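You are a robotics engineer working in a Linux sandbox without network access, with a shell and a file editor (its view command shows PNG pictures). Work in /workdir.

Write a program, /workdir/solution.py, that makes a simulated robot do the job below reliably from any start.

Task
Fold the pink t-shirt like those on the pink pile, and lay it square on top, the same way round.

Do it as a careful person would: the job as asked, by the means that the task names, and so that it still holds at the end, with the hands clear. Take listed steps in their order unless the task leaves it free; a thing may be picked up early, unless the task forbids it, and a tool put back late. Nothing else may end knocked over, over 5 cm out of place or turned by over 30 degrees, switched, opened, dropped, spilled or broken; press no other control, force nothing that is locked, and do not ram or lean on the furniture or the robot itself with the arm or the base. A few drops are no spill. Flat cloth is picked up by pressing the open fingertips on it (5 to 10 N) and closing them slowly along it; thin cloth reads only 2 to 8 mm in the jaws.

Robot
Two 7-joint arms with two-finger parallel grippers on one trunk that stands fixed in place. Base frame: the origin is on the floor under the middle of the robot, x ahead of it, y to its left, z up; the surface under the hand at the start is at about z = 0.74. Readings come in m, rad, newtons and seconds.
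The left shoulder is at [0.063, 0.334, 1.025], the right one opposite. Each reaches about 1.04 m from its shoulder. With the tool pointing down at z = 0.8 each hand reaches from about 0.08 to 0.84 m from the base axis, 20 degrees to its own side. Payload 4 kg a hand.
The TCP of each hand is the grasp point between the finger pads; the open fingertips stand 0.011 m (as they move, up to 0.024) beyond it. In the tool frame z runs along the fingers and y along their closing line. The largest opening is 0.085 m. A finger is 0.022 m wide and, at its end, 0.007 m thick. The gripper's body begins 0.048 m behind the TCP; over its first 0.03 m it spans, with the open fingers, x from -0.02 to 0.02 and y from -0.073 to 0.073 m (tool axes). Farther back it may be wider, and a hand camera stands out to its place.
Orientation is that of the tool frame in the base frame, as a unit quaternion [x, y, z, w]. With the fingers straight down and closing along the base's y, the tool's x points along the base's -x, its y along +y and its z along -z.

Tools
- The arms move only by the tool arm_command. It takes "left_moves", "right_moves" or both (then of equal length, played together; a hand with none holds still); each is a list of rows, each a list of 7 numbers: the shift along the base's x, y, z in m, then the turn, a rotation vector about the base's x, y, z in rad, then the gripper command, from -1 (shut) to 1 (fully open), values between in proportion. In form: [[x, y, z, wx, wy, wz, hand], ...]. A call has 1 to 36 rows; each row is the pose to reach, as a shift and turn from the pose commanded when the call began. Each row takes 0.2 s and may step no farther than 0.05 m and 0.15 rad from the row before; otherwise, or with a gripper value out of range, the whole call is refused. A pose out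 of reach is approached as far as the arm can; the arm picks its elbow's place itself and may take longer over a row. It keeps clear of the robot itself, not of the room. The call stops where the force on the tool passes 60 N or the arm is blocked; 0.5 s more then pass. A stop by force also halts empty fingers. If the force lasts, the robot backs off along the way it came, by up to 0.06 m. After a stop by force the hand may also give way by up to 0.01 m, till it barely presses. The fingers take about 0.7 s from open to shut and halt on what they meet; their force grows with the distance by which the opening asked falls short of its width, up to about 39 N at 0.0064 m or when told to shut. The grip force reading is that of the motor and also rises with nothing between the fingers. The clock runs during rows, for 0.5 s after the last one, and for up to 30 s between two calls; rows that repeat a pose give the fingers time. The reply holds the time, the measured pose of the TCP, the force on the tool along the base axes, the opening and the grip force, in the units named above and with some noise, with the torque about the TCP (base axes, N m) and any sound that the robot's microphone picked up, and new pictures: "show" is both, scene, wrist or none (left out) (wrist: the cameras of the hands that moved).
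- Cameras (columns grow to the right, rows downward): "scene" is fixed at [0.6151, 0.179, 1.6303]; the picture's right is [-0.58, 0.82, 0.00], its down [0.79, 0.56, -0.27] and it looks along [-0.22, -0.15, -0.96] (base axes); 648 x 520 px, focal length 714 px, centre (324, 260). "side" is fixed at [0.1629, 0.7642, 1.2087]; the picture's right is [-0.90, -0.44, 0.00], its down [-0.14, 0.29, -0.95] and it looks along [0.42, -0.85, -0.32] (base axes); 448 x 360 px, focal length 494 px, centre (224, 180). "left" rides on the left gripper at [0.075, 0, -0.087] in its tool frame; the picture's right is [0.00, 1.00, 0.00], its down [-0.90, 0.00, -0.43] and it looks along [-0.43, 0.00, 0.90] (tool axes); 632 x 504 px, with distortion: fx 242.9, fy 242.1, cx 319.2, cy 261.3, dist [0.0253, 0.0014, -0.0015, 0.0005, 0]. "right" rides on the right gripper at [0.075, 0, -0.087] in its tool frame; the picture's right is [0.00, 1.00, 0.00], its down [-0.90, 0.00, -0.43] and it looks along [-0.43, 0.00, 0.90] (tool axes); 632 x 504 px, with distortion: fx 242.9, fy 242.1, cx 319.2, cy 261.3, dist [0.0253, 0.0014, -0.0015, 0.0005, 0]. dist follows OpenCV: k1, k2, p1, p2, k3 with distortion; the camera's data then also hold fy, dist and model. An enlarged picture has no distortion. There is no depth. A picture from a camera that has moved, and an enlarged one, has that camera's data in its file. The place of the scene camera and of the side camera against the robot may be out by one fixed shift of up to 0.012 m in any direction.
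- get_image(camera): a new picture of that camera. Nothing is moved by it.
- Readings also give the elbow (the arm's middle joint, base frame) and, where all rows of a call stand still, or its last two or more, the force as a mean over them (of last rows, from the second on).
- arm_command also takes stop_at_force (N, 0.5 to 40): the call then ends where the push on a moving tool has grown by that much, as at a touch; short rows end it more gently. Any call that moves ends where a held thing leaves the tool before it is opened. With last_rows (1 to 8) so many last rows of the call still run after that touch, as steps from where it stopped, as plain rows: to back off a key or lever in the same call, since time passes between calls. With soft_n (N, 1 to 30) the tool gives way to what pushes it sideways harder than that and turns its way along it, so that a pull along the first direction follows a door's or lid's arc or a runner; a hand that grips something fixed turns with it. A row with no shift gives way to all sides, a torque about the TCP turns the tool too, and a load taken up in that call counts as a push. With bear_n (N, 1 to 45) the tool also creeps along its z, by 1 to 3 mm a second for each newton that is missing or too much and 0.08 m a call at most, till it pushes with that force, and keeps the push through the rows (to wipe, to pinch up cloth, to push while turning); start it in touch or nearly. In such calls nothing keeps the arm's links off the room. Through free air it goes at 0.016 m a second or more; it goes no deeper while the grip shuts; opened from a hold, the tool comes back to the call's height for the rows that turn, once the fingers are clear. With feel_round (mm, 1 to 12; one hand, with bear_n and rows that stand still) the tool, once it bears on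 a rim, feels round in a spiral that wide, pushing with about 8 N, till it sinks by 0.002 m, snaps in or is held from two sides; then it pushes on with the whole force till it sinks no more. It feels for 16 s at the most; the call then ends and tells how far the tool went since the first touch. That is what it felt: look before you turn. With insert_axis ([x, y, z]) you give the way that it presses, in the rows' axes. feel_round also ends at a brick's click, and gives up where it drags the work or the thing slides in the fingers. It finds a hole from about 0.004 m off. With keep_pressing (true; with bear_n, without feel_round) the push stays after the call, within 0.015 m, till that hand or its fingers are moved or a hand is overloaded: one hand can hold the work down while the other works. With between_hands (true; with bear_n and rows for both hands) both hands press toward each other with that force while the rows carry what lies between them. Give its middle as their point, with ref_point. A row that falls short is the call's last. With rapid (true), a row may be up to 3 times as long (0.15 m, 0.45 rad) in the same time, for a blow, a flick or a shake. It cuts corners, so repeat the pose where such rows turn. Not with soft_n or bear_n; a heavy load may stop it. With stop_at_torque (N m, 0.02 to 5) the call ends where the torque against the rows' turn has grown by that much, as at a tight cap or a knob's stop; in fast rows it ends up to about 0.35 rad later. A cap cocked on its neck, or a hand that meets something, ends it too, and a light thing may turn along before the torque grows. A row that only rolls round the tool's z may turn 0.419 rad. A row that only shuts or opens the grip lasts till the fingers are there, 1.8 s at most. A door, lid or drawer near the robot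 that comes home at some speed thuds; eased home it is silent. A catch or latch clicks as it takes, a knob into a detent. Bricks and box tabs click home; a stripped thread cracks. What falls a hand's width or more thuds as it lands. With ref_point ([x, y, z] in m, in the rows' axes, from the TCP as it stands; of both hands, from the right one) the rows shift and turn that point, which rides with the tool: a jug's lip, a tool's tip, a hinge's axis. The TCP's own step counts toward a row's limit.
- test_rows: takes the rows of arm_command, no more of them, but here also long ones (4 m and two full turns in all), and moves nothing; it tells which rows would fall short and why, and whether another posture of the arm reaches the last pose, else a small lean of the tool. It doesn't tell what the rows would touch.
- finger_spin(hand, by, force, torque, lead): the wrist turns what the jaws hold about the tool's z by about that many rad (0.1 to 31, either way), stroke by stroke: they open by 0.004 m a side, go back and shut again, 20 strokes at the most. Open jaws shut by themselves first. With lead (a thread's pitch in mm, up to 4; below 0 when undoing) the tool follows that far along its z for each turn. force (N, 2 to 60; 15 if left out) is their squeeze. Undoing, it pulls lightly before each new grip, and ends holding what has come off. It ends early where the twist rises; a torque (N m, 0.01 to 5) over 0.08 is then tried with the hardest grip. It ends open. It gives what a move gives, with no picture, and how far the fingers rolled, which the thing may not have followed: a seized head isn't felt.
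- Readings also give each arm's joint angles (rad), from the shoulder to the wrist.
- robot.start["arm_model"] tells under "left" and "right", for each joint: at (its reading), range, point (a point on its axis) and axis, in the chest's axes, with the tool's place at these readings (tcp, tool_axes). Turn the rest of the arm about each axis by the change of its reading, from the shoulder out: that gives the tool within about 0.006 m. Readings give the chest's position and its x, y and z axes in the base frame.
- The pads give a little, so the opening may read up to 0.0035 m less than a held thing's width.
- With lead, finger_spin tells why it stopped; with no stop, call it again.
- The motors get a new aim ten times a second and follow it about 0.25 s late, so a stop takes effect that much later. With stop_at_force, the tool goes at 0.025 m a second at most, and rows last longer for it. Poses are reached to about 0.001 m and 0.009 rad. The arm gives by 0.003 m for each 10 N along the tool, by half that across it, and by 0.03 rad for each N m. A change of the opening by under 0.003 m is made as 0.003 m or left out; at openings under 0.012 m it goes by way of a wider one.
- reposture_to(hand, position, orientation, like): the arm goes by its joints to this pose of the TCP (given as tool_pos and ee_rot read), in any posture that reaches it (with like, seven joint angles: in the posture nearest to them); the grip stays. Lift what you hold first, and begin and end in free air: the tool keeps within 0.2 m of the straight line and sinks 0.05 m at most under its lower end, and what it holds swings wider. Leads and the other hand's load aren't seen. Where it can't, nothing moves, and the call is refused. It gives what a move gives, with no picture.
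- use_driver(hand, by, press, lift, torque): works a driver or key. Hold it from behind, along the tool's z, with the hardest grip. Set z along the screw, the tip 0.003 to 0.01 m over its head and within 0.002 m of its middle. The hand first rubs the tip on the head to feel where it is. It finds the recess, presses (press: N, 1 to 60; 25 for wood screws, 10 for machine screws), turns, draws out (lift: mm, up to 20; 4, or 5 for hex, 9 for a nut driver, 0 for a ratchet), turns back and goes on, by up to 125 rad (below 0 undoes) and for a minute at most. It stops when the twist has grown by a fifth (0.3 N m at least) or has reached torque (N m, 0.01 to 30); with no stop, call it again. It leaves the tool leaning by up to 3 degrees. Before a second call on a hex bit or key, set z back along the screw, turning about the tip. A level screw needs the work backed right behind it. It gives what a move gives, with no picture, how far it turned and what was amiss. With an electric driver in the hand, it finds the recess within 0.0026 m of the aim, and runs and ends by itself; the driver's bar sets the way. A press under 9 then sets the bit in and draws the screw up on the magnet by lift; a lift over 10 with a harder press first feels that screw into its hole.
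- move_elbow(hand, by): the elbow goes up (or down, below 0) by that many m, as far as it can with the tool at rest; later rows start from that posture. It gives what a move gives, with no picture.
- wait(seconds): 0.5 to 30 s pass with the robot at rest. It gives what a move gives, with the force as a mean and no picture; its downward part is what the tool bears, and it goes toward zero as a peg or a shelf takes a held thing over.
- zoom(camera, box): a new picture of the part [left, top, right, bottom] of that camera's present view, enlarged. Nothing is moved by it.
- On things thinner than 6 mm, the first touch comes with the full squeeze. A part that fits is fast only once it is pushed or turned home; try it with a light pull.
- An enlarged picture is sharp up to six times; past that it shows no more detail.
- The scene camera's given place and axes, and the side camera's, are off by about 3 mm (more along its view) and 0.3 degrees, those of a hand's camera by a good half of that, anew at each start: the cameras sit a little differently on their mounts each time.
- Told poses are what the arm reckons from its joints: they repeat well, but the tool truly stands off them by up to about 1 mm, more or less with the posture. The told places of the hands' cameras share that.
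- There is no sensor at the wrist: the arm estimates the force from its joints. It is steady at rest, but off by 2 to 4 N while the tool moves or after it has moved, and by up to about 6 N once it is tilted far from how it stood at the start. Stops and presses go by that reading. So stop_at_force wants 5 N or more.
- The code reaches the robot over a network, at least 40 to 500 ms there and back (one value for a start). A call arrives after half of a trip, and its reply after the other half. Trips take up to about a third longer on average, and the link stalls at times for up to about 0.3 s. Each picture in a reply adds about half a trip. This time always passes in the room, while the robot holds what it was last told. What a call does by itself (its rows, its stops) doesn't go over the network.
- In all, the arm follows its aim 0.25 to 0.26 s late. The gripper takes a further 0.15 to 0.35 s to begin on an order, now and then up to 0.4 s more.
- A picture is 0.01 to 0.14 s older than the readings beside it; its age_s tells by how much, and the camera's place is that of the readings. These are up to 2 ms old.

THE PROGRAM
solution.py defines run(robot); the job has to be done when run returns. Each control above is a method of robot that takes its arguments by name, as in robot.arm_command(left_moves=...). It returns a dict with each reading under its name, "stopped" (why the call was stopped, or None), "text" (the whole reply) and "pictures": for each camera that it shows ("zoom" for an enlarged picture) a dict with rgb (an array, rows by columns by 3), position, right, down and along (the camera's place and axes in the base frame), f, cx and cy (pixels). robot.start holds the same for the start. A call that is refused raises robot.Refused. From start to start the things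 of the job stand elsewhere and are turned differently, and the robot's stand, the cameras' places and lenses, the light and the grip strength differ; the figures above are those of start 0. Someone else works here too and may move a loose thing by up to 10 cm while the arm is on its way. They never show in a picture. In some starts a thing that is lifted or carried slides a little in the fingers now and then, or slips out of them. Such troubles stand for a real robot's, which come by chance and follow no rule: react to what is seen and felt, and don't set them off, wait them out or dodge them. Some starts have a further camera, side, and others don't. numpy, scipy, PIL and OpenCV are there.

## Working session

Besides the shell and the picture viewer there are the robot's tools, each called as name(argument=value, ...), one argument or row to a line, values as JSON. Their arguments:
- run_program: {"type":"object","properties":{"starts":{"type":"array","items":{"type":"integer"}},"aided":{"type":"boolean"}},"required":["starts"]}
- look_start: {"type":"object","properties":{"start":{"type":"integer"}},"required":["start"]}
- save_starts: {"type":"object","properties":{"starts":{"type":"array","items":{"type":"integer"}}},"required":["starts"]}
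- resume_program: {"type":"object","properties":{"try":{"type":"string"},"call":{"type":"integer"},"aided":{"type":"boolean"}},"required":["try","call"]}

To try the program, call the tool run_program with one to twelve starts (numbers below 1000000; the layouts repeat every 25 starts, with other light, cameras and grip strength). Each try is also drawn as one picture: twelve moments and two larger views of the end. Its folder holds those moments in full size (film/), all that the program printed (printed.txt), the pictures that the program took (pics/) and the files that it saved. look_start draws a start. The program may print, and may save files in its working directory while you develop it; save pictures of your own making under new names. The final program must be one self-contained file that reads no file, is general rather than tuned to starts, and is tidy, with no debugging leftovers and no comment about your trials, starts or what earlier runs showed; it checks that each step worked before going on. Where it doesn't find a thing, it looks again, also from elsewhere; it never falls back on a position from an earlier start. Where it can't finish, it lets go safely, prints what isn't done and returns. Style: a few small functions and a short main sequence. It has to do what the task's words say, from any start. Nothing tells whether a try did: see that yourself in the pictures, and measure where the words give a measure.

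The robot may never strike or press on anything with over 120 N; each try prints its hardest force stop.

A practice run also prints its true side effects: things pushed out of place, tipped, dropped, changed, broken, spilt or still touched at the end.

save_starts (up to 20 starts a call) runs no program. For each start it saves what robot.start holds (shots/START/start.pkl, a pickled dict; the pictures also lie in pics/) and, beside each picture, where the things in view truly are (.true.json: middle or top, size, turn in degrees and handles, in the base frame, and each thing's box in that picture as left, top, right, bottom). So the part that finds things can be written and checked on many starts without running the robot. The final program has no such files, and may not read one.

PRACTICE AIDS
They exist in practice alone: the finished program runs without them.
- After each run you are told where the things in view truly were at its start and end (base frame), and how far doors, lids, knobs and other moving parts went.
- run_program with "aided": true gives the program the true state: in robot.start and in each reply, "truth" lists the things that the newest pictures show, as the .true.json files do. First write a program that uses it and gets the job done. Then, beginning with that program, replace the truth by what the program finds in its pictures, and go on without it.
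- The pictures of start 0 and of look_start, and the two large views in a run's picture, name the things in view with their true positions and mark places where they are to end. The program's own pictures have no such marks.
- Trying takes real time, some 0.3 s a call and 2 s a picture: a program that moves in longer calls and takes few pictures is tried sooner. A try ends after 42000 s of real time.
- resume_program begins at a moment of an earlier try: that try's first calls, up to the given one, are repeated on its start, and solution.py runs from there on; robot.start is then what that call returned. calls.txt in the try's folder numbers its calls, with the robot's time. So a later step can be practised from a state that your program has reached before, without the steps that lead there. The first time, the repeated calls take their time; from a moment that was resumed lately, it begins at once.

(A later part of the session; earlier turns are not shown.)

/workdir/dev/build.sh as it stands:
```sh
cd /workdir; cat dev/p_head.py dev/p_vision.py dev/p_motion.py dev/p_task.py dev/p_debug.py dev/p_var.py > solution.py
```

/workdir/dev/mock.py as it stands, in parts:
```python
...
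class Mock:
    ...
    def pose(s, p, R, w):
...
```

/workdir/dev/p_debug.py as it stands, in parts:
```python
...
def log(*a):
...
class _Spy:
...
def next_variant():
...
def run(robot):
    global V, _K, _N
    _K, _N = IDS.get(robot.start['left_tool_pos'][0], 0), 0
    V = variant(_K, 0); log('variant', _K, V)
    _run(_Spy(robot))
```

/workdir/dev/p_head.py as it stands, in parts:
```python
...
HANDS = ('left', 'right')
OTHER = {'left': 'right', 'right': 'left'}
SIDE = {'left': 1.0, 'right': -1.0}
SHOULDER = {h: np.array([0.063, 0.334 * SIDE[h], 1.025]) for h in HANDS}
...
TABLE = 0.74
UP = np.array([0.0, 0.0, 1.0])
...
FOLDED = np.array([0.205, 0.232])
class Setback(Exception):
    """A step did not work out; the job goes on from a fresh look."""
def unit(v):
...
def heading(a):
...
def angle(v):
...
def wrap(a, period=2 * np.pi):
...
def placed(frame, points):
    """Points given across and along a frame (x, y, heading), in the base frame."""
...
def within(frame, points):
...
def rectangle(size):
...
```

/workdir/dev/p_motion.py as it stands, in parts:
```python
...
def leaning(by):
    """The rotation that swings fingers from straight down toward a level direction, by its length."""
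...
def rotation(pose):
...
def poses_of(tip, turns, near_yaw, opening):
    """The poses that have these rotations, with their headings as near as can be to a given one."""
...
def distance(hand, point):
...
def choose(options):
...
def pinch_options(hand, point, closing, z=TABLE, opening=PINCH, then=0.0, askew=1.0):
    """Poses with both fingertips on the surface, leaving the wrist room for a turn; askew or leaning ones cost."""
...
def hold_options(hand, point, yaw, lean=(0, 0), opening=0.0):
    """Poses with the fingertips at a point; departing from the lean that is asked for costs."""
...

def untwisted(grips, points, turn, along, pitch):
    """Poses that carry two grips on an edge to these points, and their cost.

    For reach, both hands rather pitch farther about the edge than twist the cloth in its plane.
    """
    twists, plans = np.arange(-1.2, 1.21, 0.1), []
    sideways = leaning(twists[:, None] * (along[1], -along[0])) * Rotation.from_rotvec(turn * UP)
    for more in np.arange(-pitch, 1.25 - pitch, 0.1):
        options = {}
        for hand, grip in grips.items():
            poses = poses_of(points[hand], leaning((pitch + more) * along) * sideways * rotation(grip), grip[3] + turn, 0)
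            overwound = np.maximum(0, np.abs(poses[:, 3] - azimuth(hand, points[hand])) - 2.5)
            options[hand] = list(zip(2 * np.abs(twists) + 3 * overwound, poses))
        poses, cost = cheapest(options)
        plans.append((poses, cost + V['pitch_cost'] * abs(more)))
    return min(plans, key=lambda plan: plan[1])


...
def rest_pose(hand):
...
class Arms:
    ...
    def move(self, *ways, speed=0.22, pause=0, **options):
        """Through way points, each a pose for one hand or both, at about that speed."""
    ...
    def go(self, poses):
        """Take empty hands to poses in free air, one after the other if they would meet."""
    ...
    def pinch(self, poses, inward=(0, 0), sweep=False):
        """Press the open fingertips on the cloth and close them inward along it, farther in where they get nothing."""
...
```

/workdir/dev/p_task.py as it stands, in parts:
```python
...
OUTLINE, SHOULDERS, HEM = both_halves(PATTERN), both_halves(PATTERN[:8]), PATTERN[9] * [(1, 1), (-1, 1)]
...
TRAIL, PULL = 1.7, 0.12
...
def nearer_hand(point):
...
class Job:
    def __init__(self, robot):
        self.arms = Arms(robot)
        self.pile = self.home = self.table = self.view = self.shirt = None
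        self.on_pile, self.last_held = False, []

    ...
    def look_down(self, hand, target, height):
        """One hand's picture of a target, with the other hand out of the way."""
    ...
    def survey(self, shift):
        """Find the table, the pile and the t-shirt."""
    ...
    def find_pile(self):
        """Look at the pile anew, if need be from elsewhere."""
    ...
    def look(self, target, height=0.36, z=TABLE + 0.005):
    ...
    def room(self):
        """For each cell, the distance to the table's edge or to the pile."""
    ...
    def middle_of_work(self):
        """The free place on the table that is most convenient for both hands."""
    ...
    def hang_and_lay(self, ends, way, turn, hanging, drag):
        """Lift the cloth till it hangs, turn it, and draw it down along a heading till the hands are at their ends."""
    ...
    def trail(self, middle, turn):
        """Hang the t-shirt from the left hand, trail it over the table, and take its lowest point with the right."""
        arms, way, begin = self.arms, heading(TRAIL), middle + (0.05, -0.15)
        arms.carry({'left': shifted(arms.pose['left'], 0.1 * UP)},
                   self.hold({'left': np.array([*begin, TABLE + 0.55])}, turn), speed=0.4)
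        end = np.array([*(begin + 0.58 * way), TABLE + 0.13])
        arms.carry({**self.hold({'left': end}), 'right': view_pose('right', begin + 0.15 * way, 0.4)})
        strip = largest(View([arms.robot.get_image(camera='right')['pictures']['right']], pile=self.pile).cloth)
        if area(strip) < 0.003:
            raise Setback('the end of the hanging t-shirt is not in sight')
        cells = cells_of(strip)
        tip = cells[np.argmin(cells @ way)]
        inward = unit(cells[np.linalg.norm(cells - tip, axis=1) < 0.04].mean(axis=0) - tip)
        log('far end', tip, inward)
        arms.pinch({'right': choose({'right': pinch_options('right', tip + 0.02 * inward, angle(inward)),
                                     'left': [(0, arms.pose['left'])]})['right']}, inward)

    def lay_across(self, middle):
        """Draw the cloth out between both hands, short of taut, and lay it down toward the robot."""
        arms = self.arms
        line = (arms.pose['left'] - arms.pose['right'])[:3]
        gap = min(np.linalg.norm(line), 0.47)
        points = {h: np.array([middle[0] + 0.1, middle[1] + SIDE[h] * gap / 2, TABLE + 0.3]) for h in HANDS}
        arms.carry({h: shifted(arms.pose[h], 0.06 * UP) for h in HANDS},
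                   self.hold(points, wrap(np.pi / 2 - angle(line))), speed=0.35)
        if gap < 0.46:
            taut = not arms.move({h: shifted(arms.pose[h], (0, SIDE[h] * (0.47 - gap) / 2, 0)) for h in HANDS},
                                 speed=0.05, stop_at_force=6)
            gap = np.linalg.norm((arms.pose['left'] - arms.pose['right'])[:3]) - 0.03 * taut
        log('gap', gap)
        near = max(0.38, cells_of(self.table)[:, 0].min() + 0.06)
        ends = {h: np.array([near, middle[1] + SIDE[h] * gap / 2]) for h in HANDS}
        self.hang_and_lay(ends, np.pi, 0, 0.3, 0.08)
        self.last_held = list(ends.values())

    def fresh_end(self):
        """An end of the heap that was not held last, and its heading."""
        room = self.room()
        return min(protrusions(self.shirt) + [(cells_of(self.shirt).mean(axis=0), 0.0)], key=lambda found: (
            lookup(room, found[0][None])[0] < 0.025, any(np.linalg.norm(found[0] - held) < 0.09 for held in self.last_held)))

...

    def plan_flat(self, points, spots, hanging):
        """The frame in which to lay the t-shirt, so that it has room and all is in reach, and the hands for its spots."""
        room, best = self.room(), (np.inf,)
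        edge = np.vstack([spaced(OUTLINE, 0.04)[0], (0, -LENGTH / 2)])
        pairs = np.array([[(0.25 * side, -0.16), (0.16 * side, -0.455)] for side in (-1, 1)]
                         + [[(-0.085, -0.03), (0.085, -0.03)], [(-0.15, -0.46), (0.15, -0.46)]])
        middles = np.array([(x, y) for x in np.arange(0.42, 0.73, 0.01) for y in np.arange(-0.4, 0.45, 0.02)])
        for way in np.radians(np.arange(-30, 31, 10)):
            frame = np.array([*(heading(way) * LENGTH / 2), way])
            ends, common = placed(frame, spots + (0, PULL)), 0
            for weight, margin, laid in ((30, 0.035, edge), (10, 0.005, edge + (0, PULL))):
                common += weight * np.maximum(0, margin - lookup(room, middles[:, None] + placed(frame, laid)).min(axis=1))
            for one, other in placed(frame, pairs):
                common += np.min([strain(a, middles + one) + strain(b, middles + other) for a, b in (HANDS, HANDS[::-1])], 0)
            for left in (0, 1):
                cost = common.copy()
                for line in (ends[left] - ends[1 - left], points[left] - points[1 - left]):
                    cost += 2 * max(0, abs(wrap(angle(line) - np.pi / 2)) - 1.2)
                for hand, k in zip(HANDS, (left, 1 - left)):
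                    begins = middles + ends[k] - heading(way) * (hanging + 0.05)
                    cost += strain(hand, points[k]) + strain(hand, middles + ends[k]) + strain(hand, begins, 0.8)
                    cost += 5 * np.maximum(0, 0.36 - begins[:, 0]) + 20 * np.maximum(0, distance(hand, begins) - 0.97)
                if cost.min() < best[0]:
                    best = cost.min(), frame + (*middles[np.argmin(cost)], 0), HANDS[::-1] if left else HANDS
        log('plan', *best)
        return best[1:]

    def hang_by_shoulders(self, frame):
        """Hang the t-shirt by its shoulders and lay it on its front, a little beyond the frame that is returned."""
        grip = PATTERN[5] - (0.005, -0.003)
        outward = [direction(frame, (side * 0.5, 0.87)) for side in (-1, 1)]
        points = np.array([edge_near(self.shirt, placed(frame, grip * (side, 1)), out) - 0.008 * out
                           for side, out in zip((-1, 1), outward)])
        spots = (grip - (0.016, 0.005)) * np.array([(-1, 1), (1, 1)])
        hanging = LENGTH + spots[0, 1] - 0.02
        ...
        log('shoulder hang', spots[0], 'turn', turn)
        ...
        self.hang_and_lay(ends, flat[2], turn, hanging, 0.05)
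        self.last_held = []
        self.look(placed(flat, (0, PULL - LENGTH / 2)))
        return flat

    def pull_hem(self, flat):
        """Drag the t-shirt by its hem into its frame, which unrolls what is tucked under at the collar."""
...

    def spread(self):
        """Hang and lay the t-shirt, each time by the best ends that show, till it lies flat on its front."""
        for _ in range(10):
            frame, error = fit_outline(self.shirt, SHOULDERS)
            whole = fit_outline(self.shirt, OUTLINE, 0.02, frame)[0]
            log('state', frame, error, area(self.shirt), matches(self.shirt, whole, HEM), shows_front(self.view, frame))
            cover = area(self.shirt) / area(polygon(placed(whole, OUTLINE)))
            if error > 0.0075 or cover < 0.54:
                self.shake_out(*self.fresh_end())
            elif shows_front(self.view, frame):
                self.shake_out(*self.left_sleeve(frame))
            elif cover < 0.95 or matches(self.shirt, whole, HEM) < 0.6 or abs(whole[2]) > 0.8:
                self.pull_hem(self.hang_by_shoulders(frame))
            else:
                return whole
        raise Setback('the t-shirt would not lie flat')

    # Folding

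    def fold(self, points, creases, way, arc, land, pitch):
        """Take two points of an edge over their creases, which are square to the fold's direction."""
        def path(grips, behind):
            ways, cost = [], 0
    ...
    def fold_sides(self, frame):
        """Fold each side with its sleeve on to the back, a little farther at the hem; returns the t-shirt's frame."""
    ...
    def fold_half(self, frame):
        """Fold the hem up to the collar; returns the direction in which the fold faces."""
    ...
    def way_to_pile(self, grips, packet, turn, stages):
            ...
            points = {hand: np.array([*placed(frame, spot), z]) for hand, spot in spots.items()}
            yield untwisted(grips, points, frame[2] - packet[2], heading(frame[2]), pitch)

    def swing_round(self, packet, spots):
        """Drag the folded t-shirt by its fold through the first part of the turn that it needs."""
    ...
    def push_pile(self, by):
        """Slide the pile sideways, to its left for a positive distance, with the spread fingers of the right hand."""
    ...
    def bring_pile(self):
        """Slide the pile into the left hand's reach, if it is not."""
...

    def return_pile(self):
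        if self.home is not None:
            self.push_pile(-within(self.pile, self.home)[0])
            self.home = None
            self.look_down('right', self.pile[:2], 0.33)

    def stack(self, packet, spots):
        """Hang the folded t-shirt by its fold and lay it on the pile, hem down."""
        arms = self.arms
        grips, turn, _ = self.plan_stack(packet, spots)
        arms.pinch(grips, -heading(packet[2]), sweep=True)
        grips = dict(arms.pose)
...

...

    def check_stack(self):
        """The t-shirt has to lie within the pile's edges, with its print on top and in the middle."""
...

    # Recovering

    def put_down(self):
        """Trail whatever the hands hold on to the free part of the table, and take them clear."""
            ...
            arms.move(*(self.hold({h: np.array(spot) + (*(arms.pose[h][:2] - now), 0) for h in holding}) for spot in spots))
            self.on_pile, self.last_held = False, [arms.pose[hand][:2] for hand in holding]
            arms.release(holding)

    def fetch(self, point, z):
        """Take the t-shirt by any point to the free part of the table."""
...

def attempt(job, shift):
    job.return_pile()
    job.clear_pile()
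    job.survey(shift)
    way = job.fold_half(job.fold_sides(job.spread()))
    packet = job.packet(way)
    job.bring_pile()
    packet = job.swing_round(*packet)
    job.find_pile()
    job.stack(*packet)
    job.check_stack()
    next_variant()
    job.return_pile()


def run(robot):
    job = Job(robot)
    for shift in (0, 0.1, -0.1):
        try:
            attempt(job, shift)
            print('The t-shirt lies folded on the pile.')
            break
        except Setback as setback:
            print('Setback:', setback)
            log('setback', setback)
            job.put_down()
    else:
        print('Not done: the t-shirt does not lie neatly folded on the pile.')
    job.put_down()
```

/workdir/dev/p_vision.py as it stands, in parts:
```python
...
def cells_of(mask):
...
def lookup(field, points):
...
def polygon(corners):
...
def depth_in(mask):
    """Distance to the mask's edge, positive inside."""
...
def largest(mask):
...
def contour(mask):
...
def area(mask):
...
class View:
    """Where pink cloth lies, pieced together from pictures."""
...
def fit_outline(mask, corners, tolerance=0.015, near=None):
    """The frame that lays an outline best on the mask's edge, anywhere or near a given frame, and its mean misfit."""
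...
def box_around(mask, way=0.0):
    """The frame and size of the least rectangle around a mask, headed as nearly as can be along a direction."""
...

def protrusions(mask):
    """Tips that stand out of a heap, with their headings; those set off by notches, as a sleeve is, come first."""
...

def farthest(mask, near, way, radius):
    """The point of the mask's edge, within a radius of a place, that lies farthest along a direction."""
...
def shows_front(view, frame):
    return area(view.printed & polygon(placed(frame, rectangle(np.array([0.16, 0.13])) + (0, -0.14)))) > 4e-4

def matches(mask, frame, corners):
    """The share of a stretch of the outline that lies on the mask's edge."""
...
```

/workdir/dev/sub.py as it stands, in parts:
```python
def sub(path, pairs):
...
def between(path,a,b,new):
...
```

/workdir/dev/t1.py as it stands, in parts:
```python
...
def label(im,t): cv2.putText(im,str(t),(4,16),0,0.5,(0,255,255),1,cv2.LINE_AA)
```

```bash
cd /workdir && cp dev/p_task.py dev/old_task_015.py && cp dev/p_motion.py dev/old_motion_015.py && cp dev/p_vision.py dev/old_vision_015.py && for s in 4 7 0; do grep -o "t=[0-9.]* real=[0-9]*" runs/015_start$s/log.txt | tail -1; done; cat dev/sub.py; cat dev/mk.sh; cat dev/mock.py | head -150
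```

```text
t=989.9 real=7478
t=409.2 real=4429
t=273.1 real=3555
def sub(path, pairs):
    s=open(path).read()
    for a,b in pairs:
        assert s.count(a)==1,(s.count(a),a)
        s=s.replace(a,b)
    open(path,'w').write(s)
def between(path,a,b,new):
    s=open(path).read(); i=s.index(a); j=s.index(b,i); open(path,'w').write(s[:i]+new+s[j:])
cd /workdir; sh dev/build.sh; mkdir -p tmp/a tmp/b; rm -f tmp/a/log.txt tmp/b/log.txt
(cd tmp/a; python3 ../../dev/mock.py $1 > ../m1.txt 2>&1) & (cd tmp/b; python3 ../../dev/mock.py $2 > ../m2.txt 2>&1); wait; cat tmp/m1.txt tmp/m2.txt
"""Kinematic stand-in with drawn pictures: catches coding errors, unreachable poses and near collisions."""
import pickle, numpy as np, json, glob, cv2, sys, time
from scipy.spatial.transform import Rotation as Rot
sys.path.insert(0, '/workdir'); import solution as M
PINK = (220, 110, 160)
class Mock:
    class Refused(Exception): pass
    def __init__(s, n):
        s.start = pickle.load(open(f'/workdir/shots/{n}/start.pkl', 'rb'))
        T = [t for f in glob.glob(f'/workdir/shots/{n}/pics/*.true.json') for t in json.load(open(f))['things']]
        p = ([t for t in T if 'yaw' in t] + [dict(centre=[.66, -.53], yaw=-90)])[0]; s.pile = np.array([*p['centre'][:2], np.radians(p['yaw'] + 90)])
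        s.st = dict(s.start); pics = [s.start['pictures'][h] for h in M.HANDS]
        c = M.cells_of(M.find_table(pics)); x0, y1 = c[:, 0].min(), c[:, 1].max()
        s.table = M.polygon(np.array([(x0, y1), (x0 + .8, y1), (x0 + .8, y1 - 1.3), (x0, y1 - 1.3)]))
        h = [t for t in T if 'own_corners' in t][0]; c, sl = np.array(h['centre'][:2]), np.array(h['own_corners'][2][:2])
        s.shirt = (np.linalg.norm(np.moveaxis(np.indices(M.GRID), 0, -1) * M.CELL + M.ORIGIN - c, axis=2) < 0.08) | M.polygon(M.placed(np.array([*sl, M.angle(sl - c)]), [(-.02, 0), (.02, 0), (.02, -.12), (-.02, -.12)]))
        s.print = s.shirt & False
        s.shut = {h: False for h in M.HANDS}; s.stage = 0; s.worst = (1, 1); s.grab = {}; s.npic = 0
    def tip(s, h): return np.array(s.st[h + '_tool_pos']) + M.TIP * Rot.from_quat(s.st[h + '_ee_rot']).apply([0, 0, 1])
    def pose(s, p, R, w):
        z = R.apply([0, 0, 1]); l = M.unit(z[:2]) * np.arccos(np.clip(-z[2], -1, 1))
        yaw = M.angle((Rot.from_rotvec([-l[1], l[0], 0]) * R).apply([1, 0, 0]))
        return np.r_[p + M.TIP * z, yaw, l, w]
    def arm_command(s, **kw):
        s.st = dict(s.st); k = 3 if kw.get('rapid') else 1; track = {}; s.st['stopped'] = None
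        n = len(kw.get('left_moves') or kw.get('right_moves')); assert 1 <= n <= 36
        if 'stop_at_force' in kw and len(kw) > 2:
            n = n // 2 + 1; s.st['stopped'] = 'force'
        for h in M.HANDS:
            rows = (kw.get(h + '_moves') or [[0] * 6 + [-1 if s.shut[h] else s.st[h + '_grip_width'] / 0.0425 - 1]] * n)[:n]
            p0, r0 = np.array(s.st[h + '_tool_pos']), Rot.from_quat(s.st[h + '_ee_rot']); prev = np.zeros(7); track[h] = []
            q = list(s.st[h + '_joint angles']); last = s.pose(p0, r0, 0)
            for r in map(np.array, rows):
                assert np.linalg.norm(r[:3] - prev[:3]) <= 0.05 * k + 1e-9, 'step'
                assert (Rot.from_rotvec(r[3:6]) * Rot.from_rotvec(prev[3:6]).inv()).magnitude() <= 0.15 * k, 'turn'
                prev = r; R = Rot.from_rotvec(r[3:6]) * r0; P = s.pose(p0 + r[:3], R, (r[6] + 1) * 0.0425)
                q[6] -= M.SIDE[h] * M.wrap(P[3] - M.azimuth(h, P) - last[3] + M.azimuth(h, last)); last = P
                if abs(q[6]) > 2.75: print('   !! q7', h, round(q[6], 2))
                track[h].append(M.arm_shape(h, P))
            s.st[h + '_tool_pos'] = list(p0 + r[:3]); s.st[h + '_ee_rot'] = list(R.as_quat()); s.st[h + '_grip_width'] = max(0.004, (r[6] + 1) * 0.0425)
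            s.st[h + '_joint angles'] = q; s.st[h + '_elbow'] = track[h][-1][1][0, M.ELBOW, :3]
            if r[6] < -0.99 and not s.shut[h]: s.grab[h] = s.tip(h)[:2]
            track[h + 'open'] = s.shut[h] and r[6] > -0.99; s.shut[h] = r[6] < -0.99
        slack = min(t[0][0] for h in M.HANDS for t in track[h]); gap = min(M.gaps_between(a[1], b[1])[0, 0] for a, b in zip(track['left'], track['right']))
        if slack < -0.005 or gap < 0.01: print('   !! stage', s.stage, 't', round(s.st['clock'], 1), 'slack', round(slack, 3), 'gap', round(gap, 3), np.round(s.tip('left'), 2), np.round(s.tip('right'), 2))
        if track['leftopen'] or track['rightopen']: s.released([h for h in M.HANDS if track[h + 'open']])
        s.st['clock'] += n * 0.2 + 0.8; s.before = getattr(s, 'now', None); s.now = (s.tip('left') + s.tip('right'))[:2] / 2
        if n > 3 and not s.st['stopped']: s.came = M.unit(s.now - s.before) if s.before is not None else None
        return s.st
    def released(s, hands):
        s.stage += 1; L, R = s.tip('left')[:2], s.tip('right')[:2]; mid = (L + R) / 2
        if s.stage == 1:
            f = np.array([0, 0, 0.0]); a, b = np.array([-0.255, -0.14]), np.array([0.15, -0.46])
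            f[2] = M.angle(L - R) - M.angle(M.placed(f, a) - M.placed(f, b)); f[:2] = L - M.placed(f, a)
            s.shirt = M.polygon(M.placed(f, M.OUTLINE[4:-1]))
        elif s.stage == 2:
            s.shirt = M.polygon(M.placed(s.flat, M.OUTLINE + (0, s.pull)))
            s.stage += not s.pull
        elif s.stage == 3:
            s.shirt = M.polygon(M.placed(s.flat, M.OUTLINE))
        elif s.stage >= 7:
            if len(hands) == 2:
                g = (s.grab['left'] + s.grab['right']) / 2; f0 = np.array([*g, M.angle(s.grab['left'] - s.grab['right'])]); f1 = np.array([*mid, M.angle(L - R)])
                s.shirt = M.polygon(M.placed(f1, M.within(f0, M.contour(s.shirt))))
        elif len(hands) == 2 or s.stage <= 6:
            g = np.mean([s.grab[h] for h in hands], axis=0); c = (g + mid) / 2; way = M.unit(mid - g)
            P = M.cells_of(s.shirt); d = (P - c) @ way; P = P - 2 * np.minimum(d, 0)[:, None] * way
            m = np.zeros(M.GRID, bool); m[tuple(np.round(M.to_cell(P)).astype(int).T)] = True; s.shirt = M.ndimage.binary_closing(m, iterations=2)
    def get_image(s, camera):
        R = Rot.from_quat(s.st[camera + '_ee_rot']); p = dict(s.start['pictures'][camera]); p['dist'] = np.zeros(5)
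        p['position'] = np.array(s.st[camera + '_tool_pos']) + R.apply([0.075, 0, -0.087])
        p['right'], p['down'], p['along'] = R.apply([[0, 1, 0], [-0.903, 0, -0.429], [-0.429, 0, 0.903]])
        v, u = np.indices((504, 632)); ray = ((u - p['cx']) / p['f'])[..., None] * p['right'] + ((v - p['cy']) / p['fy'])[..., None] * p['down'] + p['along']
        at = lambda z: (p['position'] + ray * ((z - p['position'][2]) / np.minimum(ray[..., 2], -1e-3))[..., None])[..., :2]
        rgb = np.full((504, 632, 3), 60, np.uint8); P = at(0.745); L = lambda m, P: M.lookup(m.astype(float), P) > 0.5
        rgb[L(s.table, P)] = (170, 150, 120); shirt = s.shirt
        held = [h for h in M.HANDS if s.shut[h]]
        if s.stage == 0 and held:
            t = s.tip(held[0])[:2]; w = M.TRAIL
            shirt = M.polygon(M.placed(np.array([*t, w]), np.array([(0, 0), (.06, -.3), (0, -.43), (-.06, -.3)])))
        rgb[L(shirt & ~s.print, P)] = PINK; rgb[L(s.print, P)] = 240; Q = M.within(s.pile, at(0.781))
        rgb[(abs(Q) < M.FOLDED / 2).all(axis=2)] = PINK
        rgb[((abs(Q - (0, -0.07)) < (0.06, 0.015)).all(axis=2) | (abs(Q - (0, -0.02)) < (0.02, 0.02)).all(axis=2))] = 240
        s.npic += 1
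        return {**s.st, 'pictures': {camera: {**p, 'rgb': rgb}}}
_push = M.Job.push_pile
def push(job, by):
    _push(job, by); job.arms.robot.r.pile[:2] = job.pile[:2]; print('   pushed', by)
M.Job.push_pile = push
M.REPEAT = 1
_plan = M.Job.plan_flat
def plan(job, *a):
    r = _plan(job, *a); job.arms.robot.r.flat = r[0]; job.arms.robot.r.pull = M.PULL; return r
M.Job.plan_flat = plan
if __name__ == '__main__':
    for n in sys.argv[1:]:
        t = time.time(); m = Mock(int(n)); print('== start', n); M.run(m); print('   pile err', np.round(m.pile[:2] - m.tip('right')[:2], 2), 'clock', round(m.st['clock']), 'stage', m.stage, 'pics', m.npic, 'cpu', round(time.time() - t))
```

save_starts(
  starts=[103,104,106,107,108,114,116,117,118,119,120,123],
)

```text
shots/103: start.pkl, pics/000_scene.true.json, pics/000_right.true.json, pics/000_left.true.json, pics/000_side.true.json
shots/104: start.pkl, pics/000_scene.true.json, pics/000_right.true.json, pics/000_left.true.json, pics/000_side.true.json
shots/106: start.pkl, pics/000_scene.true.json, pics/000_right.true.json, pics/000_left.true.json, pics/000_side.true.json
shots/107: start.pkl, pics/000_scene.true.json, pics/000_right.true.json, pics/000_left.true.json, pics/000_side.true.json
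shots/108: start.pkl, pics/000_scene.true.json, pics/000_right.true.json, pics/000_left.true.json, pics/000_side.true.json
shots/114: start.pkl, pics/000_scene.true.json, pics/000_right.true.json, pics/000_left.true.json, pics/000_side.true.json
shots/116: start.pkl, pics/000_scene.true.json, pics/000_right.true.json, pics/000_left.true.json, pics/000_side.true.json
shots/117: start.pkl, pics/000_scene.true.json, pics/000_right.true.json, pics/000_left.true.json, pics/000_side.true.json
shots/118: start.pkl, pics/000_scene.true.json, pics/000_right.true.json, pics/000_left.true.json, pics/000_side.true.json
shots/119: start.pkl, pics/000_scene.true.json, pics/000_right.true.json, pics/000_left.true.json, pics/000_side.true.json
shots/120: start.pkl, pics/000_scene.true.json, pics/000_right.true.json, pics/000_left.true.json, pics/000_side.true.json
shots/123: start.pkl, pics/000_scene.true.json, pics/000_right.true.json, pics/000_left.true.json, pics/000_side.true.json
```

```bash
cd /workdir && cat > tmp/ed.py <<'EOF'
import sys; sys.path.insert(0,'dev')
from sub import *
V='dev/p_vision.py'; M='dev/p_motion.py'; T='dev/p_task.py'
between(V,'def protrusions(mask):','def farthest(','''def end_toward(mask, spot):
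    """The point of a heap that is nearest to a spot beyond it, and the heading in which it sticks out."""
    cells = cells_of(mask)
    tip = cells[np.argmin(np.linalg.norm(cells - spot, axis=1))]
    return tip, angle(tip - cells[np.linalg.norm(cells - tip, axis=1) < 0.04].mean(axis=0))


def sleeve_like(mask):
    """The end of a heap that stands out most between notches, as a sleeve does, and its heading."""
    beyond = -depth_in(depth_in(mask) > min(0.035, 0.8 * depth_in(mask).max())) - 0.035
    notches = (depth_in(depth_in(mask) > -0.04) > 0.042) & ~mask
    labels, count = ndimage.label(mask & (beyond > 0.004))
    found = [(0, *end_toward(mask, SHOULDER['left'][:2]))]
    for part in (labels == label for label in range(1, count + 1)):
        if area(part) > 1e-4:
            cells, out = cells_of(part), beyond[part]
            tip, root = cells[out > out.max() - 0.006].mean(axis=0), cells[out < out.min() + 0.004].mean(axis=0)
            root = root if np.linalg.norm(tip - root) > 0.005 else cells_of(mask).mean(axis=0)
            found.append((area(part) * (area(notches & (depth_in(part) > -0.03)) + 2e-5), tip, angle(tip - root)))
    return max(found, key=lambda end: end[0])[1:]


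''')
sub(V,[("rectangle(np.array([0.16, 0.13])) + (0, -0.14)))) > 4e-4","rectangle(np.array([0.18, 0.18])) + (0, -0.16)))) > 2e-4")])
open(V,'a').write('''

def bulge(edge):
    """The point of an outline that sticks out farthest from the left or right side, and by how much."""
    beside = np.abs(edge[:, 1]) < 0.1
    sides = [np.median(edge[beside & (edge[:, 0] * side > 0), 0]) for side in (-1, 1)]
    beyond = np.maximum(sides[0] - edge[:, 0], edge[:, 0] - sides[1])
    return edge[beyond > beyond.max() - 0.003 * (beyond.max() > 0)][0], beyond.max()
''')
between(V,"    beyond = np.maximum(sides[0]","    return edge[beyond","    beyond = np.maximum(sides[0] - edge[:, 0], edge[:, 0] - sides[1])\n")
sub(V,[("    return edge[beyond > beyond.max() - 0.003 * (beyond.max() > 0)][0], beyond.max()","    widest = edge[np.argmax(beyond)]\n    return np.median(edge[np.abs(edge[:, 0] - widest[0]) < 0.004], axis=0), beyond.max()")])
sub(M,[("def untwisted(grips, points, turn, along, pitch):","def untwisted(grips, points, turn, along, pitch, toe):"),
("""    sideways = leaning(twists[:, None] * (along[1], -along[0])) * Rotation.from_rotvec(turn * UP)
""",""),
("""            poses = poses_of(points[hand], leaning((pitch + more) * along) * sideways * rotation(grip), grip[3] + turn, 0)
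""","""            sideways = leaning((twists[:, None] + toe * SIDE[hand]) * (along[1], -along[0]))
            turns = leaning((pitch + more) * along) * sideways * Rotation.from_rotvec(turn * UP) * rotation(grip)
            poses = poses_of(points[hand], turns, grip[3] + turn, 0)
"""),("V['pitch_cost']","0.4")])
sub(T,[("self.pile = self.home = self.table = self.view = self.shirt = None\n        self.on_pile, self.last_held = False, []",
        "self.pile = self.home = self.table = self.view = self.shirt = self.next_end = None\n        self.on_pile = False"),
("""        cells = cells_of(strip)
        tip = cells[np.argmin(cells @ way)]
        inward = unit(cells[np.linalg.norm(cells - tip, axis=1) < 0.04].mean(axis=0) - tip)
        log('far end', tip, inward)
        arms.pinch({'right': choose({'right': pinch_options('right', tip + 0.02 * inward, angle(inward)),
                                     'left': [(0, arms.pose['left'])]})['right']}, inward)
""","""        tip, out = end_toward(strip, begin - 10 * way)
        log('far end', tip, out)
        poses = choose({'left': [(0, arms.pose['left'])], 'right': pinch_options('right', tip - 0.02 * heading(out), out)})
        arms.pinch({'right': poses['right']}, -heading(out))
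"""),
("""        near = max(0.38, cells_of(self.table)[:, 0].min() + 0.06)
        ends = {h: np.array([near, middle[1] + SIDE[h] * gap / 2]) for h in HANDS}
        self.hang_and_lay(ends, np.pi, 0, 0.3, 0.08)
        self.last_held = list(ends.values())
""","""        near, room = max(0.38, cells_of(self.table)[:, 0].min() + 0.06), self.room()
        track = np.array([(near + x, side * gap / 2) for x in (0, 0.1, 0.2, 0.3) for side in (-1, 1)])
        y = min(middle[1] + np.arange(-0.2, 0.3, 0.01),
                key=lambda y: 10 * max(0, 0.04 - lookup(room, track + (0, y)).min()) + abs(y - middle[1]))
        self.hang_and_lay({h: np.array([near, y + SIDE[h] * gap / 2]) for h in HANDS}, np.pi, 0, 0.3, 0.08)
        self.next_end = np.array([near - 0.06, y - gap / 2 - 0.06])
"""),
("        self.last_held = []\n",""),
("            self.on_pile, self.last_held = False, [arms.pose[hand][:2] for hand in holding]\n",
 "            self.on_pile, self.next_end = False, arms.pose[holding[0]][:2] + (-0.04, 0.08)\n"),
("yield untwisted(grips, points, frame[2] - packet[2], heading(frame[2]), pitch)",
 "toe = V['toe'] * np.interp(stage, (-1, 0, 1.25, 1.9), (0.5, 1, 1, 0))\n            yield untwisted(grips, points, frame[2] - packet[2], heading(frame[2]), pitch, toe)"),
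])
between(T,"    def fresh_end(self):","    def plan_flat(",'''    def end_of_shirt(self, spot):
        """Where to take the t-shirt's end that points to a spot, or else its likeliest sleeve, and that end's heading."""
        free = self.shirt & (self.room() > 0.02)
        free = free if area(free) > 0.002 else self.shirt
        tip, way = sleeve_like(free) if spot is None else end_toward(free, spot)
        return tip - 0.016 * heading(way), way

    def shake_out(self, spot):
        """Lay the t-shirt down by one of its ends and the end farthest from that, which is always a corner."""
        arms, middle = self.arms, self.middle_of_work()
        tip, way = self.end_of_shirt(spot)
        if distance('left', tip) > 0.88:
            log('fetch', tip, way)
            self.fetch(tip, way)
            self.look(middle)
            tip, way = self.end_of_shirt(self.next_end)
        turn = np.clip(wrap(TRAIL + 1.05 - way), -1, 1)
        log('middle', middle, 'tip', tip, way, turn)
        arms.go({'right': rest_pose('right')})
        arms.pinch(choose({'left': pinch_options('left', tip, way + np.pi / 2, then=turn)}), -heading(way))
        self.trail(middle, turn)
        self.lay_across(middle)
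        self.look(middle)

''')
between(T,"    def spread(self):","    # Folding",'''    def spread(self):
        """Hang and lay the t-shirt, each time by the best ends that show, till it lies flat on its front.

        Shaken out from its left sleeve, it comes to lie on its front with the shoulders showing.
        """
        for count in range(12):
            frame, error = fit_outline(self.shirt, SHOULDERS)
            whole, front = fit_outline(self.shirt, OUTLINE, 0.02, frame)[0], shows_front(self.view, frame)
            cover = area(self.shirt) / area(polygon(placed(whole, OUTLINE)))
            log('state', frame, error, area(self.shirt), matches(self.shirt, whole, HEM), front)
            if error > 0.0075 or cover < 0.45:
                self.shake_out(self.next_end)
            elif front or count == 0:
                self.shake_out(placed(frame, (0.4 if front else -0.4, -0.17)))
            elif cover < 0.95 or matches(self.shirt, whole, HEM) < 0.6 or abs(whole[2]) > 0.8:
                self.next_end = None
                self.pull_hem(self.hang_by_shoulders(frame))
            else:
                return whole
        raise Setback('the t-shirt would not lie flat')

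''')
between(T,"    def return_pile(self):","    def stack(",'''    def return_pile(self):
        """Slide the pile back to where it stood."""
        for _ in range(3):
            if self.home is None or abs(within(self.pile, self.home)[0]) < 0.015:
                break
            self.push_pile(-within(self.pile, self.home)[0])
            self.pile[:3] = box_around(self.top_of_pile()[0], self.pile[2])[0]
            log('returned', self.pile[:2] - self.home)
        self.home = None

''')
between(T,"    def check_stack(self):","    # Recovering",'''    def top_of_pile(self):
        """The cells of the pile with what lies on it, and those of the print."""
        view = View([self.look_down(nearer_hand(self.pile), self.pile[:2], 0.33)], self.pile[3] + 0.02)
        cloth = largest(view.cloth & polygon(placed(self.pile, rectangle(FOLDED + 0.2))))
        if area(cloth) < 0.03:
            raise Setback('the pile is not in sight')
        return cloth, view.printed & cloth

    def tuck_in(self, spot):
        """Scoop up cloth that hangs over a side of the pile and push it in with the side of the fingers."""
        side, top = np.sign(spot[0]), self.pile[3] + 0.008
        yaw = self.pile[2] + (np.pi / 2 * side if V['pat'] else 0)
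        half = 0.011 if V['pat'] else 0.007

        def at(across, z):
            point = placed(self.pile, (side * (across + half), min(spot[1], 0.09)))
            return choose({'right': hold_options('right', [*point, z], yaw, opening=V['pat'])})

        log('tuck', spot)
        outside = abs(spot[0]) + 0.02
        self.arms.go({'left': rest_pose('left'), **at(outside, top + 0.08)})
        self.arms.move(at(outside, top - 0.012), at(0.113, top - 0.012), at(0.11, top + 0.003), at(V['depth'], top + 0.003),
                       at(0.12, top + 0.005), at(0.13, top + 0.08), speed=0.08)

    def square_up(self):
        """The t-shirt has to lie within the pile's edges, print up and in the middle, with nothing sticking out."""
        for tucks_left in (3, 2, 1, 0):
            cloth, printed = self.top_of_pile()
            if area(printed) < 0.002:
                raise Setback('the front of the t-shirt does not show on the pile')
            edge, middle = within(self.pile, contour(cloth)), within(self.pile, cells_of(printed).mean(axis=0))
            spot, beyond = bulge(edge)
            log('check', edge.min(axis=0), edge.max(axis=0), middle, area(cloth), area(printed), spot, beyond)
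            if beyond < 0.008 or tucks_left < 2:
                break
            self.tuck_in(spot)

''')
between(T,"    def fetch(self, point, z):","def attempt(",'''    def fetch(self, point, way, z=TABLE):
        """Take the t-shirt by any point to the free part of the table."""
        hand = nearer_hand(point)
        self.arms.go({OTHER[hand]: rest_pose(OTHER[hand])})
        self.arms.pinch(choose({hand: pinch_options(hand, point, way + np.pi / 2, z)}), -heading(way))
        self.put_down()

    def clear_pile(self):
        if self.on_pile:
            self.on_pile = False
            with contextlib.suppress(Setback):
                self.fetch(placed(self.pile, (-0.07, 0.07)), self.pile[2] + 0.8, self.pile[3] + 0.015)


''')
s=open(T).read(); s=s[:s.index('def attempt(')]+'''def attempt(job, shift):
    job.clear_pile()
    job.survey(shift)
    way = job.fold_half(job.fold_sides(job.spread()))
    packet = job.packet(way)
    job.bring_pile()
    packet = job.swing_round(*packet)
    job.find_pile()
    job.stack(*packet)
    job.square_up()
    next_variant()


def run(robot):
    job, trouble = Job(robot), None
    for shift in (0, 0.1, -0.1, 0):
        try:
            attempt(job, shift)
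            trouble = None
        except (Setback, robot.Refused) as setback:
            trouble = setback
            print('Setback:', setback)
            log('setback', setback)
        for step in (job.put_down, job.return_pile, job.put_down):
            with contextlib.suppress(Setback, robot.Refused):
                step()
        if trouble is None:
            print('The t-shirt lies folded on the pile.')
            return
    print(f'Not done: the t-shirt does not lie neatly folded on the pile ({trouble}).')
'''
open(T,'w').write(s)
EOF
python3 tmp/ed.py && cat > dev/mkvar.py <<'EOF'
import pickle,glob,re
ids={pickle.load(open(f,'rb'))['left_tool_pos'][0]:int(f.split('/')[-2]) for f in glob.glob('/workdir/shots/*/start.pkl')}
s=open('/workdir/dev/p_var.py').read(); open('/workdir/dev/p_var.py','w').write(re.sub(r'IDS = .*','IDS = '+repr(ids),s)); print(len(ids),len(glob.glob('/workdir/shots/*/start.pkl')))
EOF
cat > dev/p_var.py <<'EOF'
IDS = {}
REPEAT = 1
def variant(k, n):
    L = [103, 104, 106, 107, 108, 114, 116, 117, 118, 119, 120, 123]
    i = (L.index(k) if k in L else k) + 12 * n
    return dict(shoulder={1: 0.090, -1: 0.086}, hem={1: 0.083, -1: 0.077}, crease=0.014, apart=[0.07, 0.08][i % 2], end=0.024,
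                hang=0.5, lay=0.4, toe=[0.2, 0, -0.2][i % 3], pat=[0.035, 0.0][i // 2 % 2], depth=[0.092, 0.082][i // 6 % 2])
EOF
python3 dev/mkvar.py; grep -n "protrusions\|last_held\|check_stack" dev/p_*.py; sh dev/mk.sh "107 123" "104 119" | grep -v q7
```

```text
38 39
== start 107
   !! stage 0 t 9.2 slack -0.009 gap 0.488 [0.33 0.3  0.82] [ 0.42 -0.62  1.08]
   !! stage 0 t 13.6 slack -0.01 gap 0.488 [ 0.65 -0.01  1.29] [ 0.42 -0.62  1.08]
   !! stage 5 t 102.8 slack -0.02 gap 0.036 [0.28 0.25 0.82] [0.28 0.12 0.83]
   !! stage 7 t 146.0 slack -0.03 gap 0.046 [ 0.62 -0.18  1.03] [ 0.58 -0.32  1.03]
   !! stage 8 t 159.8 slack -0.01 gap 0.125 [0.42 0.62 1.08] [ 0.45 -0.21  1.07]
The t-shirt lies folded on the pile.
   pile err [0.03 0.41] clock 191 stage 10 pics 39 cpu 23
== start 123
   !! stage 8 t 152.8 slack -0.015 gap 0.135 [0.42 0.62 1.08] [ 0.58 -0.28  1.07]
The t-shirt lies folded on the pile.
   pile err [0.16 0.34] clock 169 stage 8 pics 31 cpu 22
== start 104
   !! stage 0 t 6.6 slack -0.026 gap 0.173 [ 0.42 -0.31  1.14] [ 0.42 -0.62  1.08]
   pushed 0.27
   !! stage 8 t 162.4 slack -0.02 gap 0.136 [0.42 0.62 1.08] [ 0.57 -0.5   1.07]
   pushed -0.2701202743350859
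The t-shirt lies folded on the pile.
   pile err [ 0.2  -0.14] clock 193 stage 8 pics 33 cpu 22
== start 119
   !! stage 0 t 16.0 slack -0.01 gap 0.289 [0.52 0.67 0.87] [0.49 0.15 1.14]
   !! stage 4 t 82.4 slack 0.026 gap 0.008 [0.64 0.53 0.83] [0.34 0.45 0.83]
   !! stage 8 t 156.8 slack -0.029 gap 0.115 [0.42 0.62 1.08] [ 0.52 -0.15  1.07]
The t-shirt lies folded on the pile.
   pile err [0.1  0.46] clock 173 stage 8 pics 29 cpu 22
```

```bash
cd /workdir && python3 - <<'EOF'
exec(open('dev/p_var.py').read())
print(sorted(set([103, 104, 106, 107, 108, 114, 116, 117, 118, 119, 120, 123])-set(IDS.values())))
EOF
cat > dev/mock3.py <<'EOF'
import sys; sys.path.insert(0,'/workdir/dev')
from mock import *
for n in sys.argv[1:]:
    m=Mock(int(n)); M.V=M.variant(int(n),0); job=M.Job(M._Spy(m)); job.pile=np.array([*m.pile,.773]); m.stage=9
    if job.pile[1]<-.6: job.pile[1]=m.pile[1]=-.5
    print('==',n,job.pile.round(2),M.V['pat'])
    for spot in ((-.125,.08),(.125,.08)): job.tuck_in(np.array(spot)); print('  ',job.arms.pose['right'].round(2))
EOF
cd tmp/a && python3 ../../dev/mock3.py 103 104 106 107 108 114 116 117 118 119 120 123
```

```text
[106]
== 103 [ 0.44 -0.47 -0.02  0.77] 0.035
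   [ 0.52 -0.33  0.86 -1.59 -0.   -0.    0.04]
   [ 0.51 -0.61  0.86  1.55 -0.    0.    0.04]
== 104 [ 0.62 -0.5   0.17  0.77] 0.035
   [ 0.67 -0.35  0.86 -1.4  -0.    0.    0.04]
   [ 0.72 -0.62  0.86  1.75  0.09 -0.04  0.04]
== 106 [ 0.53 -0.4  -0.26  0.77] 0.0
   [ 0.64 -0.29  0.86 -0.26 -0.   -0.    0.  ]
   [ 0.57 -0.55  0.86 -0.26 -0.    0.    0.  ]
== 107 [ 0.45 -0.21 -0.28  0.77] 0.0
   [ 0.57 -0.1   0.86 -0.28 -0.   -0.    0.  ]
   [ 0.49 -0.36  0.86 -0.28 -0.    0.    0.  ]
== 108 [ 0.64 -0.35 -0.12  0.77] 0.035
   [ 0.73 -0.22  0.86 -1.69 -0.   -0.    0.04]
   [ 0.7  -0.5   0.86  1.45 -0.    0.    0.04]
== 114 [ 0.58 -0.22 -0.3   0.77] 0.035
   [ 0.7  -0.1   0.86 -1.87 -0.   -0.    0.04]
   [ 0.61 -0.37  0.86  1.27 -0.    0.    0.04]
== 116 [ 0.53 -0.36  0.37  0.77] 0.0
   [ 0.56 -0.2   0.86  0.37 -0.   -0.    0.  ]
   [ 0.66 -0.46  0.86  0.37 -0.    0.    0.  ]
== 117 [ 0.5  -0.29  0.42  0.77] 0.0
   [ 0.52 -0.13  0.86  0.42 -0.   -0.    0.  ]
   [ 0.63 -0.38  0.86  0.42 -0.    0.    0.  ]
== 118 [ 0.65 -0.59 -0.31  0.77] 0.035
   [ 0.77 -0.48  0.86 -1.88  0.1  -0.02  0.04]
   [ 0.68 -0.75  0.86  1.26  0.17 -0.11  0.04]
== 119 [ 0.52 -0.16  0.16  0.77] 0.035
   [ 0.58 -0.    0.86 -1.41 -0.   -0.    0.04]
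   [ 0.62 -0.28  0.86  1.73 -0.   -0.    0.04]
== 120 [ 0.59 -0.23  0.37  0.77] 0.0
   [ 0.61 -0.07  0.86  0.37 -0.   -0.    0.  ]
   [ 0.71 -0.33  0.86  0.37 -0.   -0.    0.  ]
== 123 [ 0.58 -0.28 -0.07  0.77] 0.0
   [ 0.67 -0.15  0.86 -0.07 -0.   -0.    0.  ]
   [ 0.65 -0.43  0.86 -0.07 -0.    0.    0.  ]
```

```bash
cd /workdir && sed -i "s/pickle.load(open(f,'rb'))\['left_tool_pos'\]\[0\]/tuple(pickle.load(open(f,'rb'))['left_tool_pos'][:2])/" dev/mkvar.py && sed -i "s/IDS.get(robot.start\['left_tool_pos'\]\[0\], 0)/IDS.get(tuple(robot.start['left_tool_pos'][:2]), 0)/" dev/p_debug.py && python3 dev/mkvar.py && sh dev/build.sh && python3 -c "import solution"
```

```text
39 39
```

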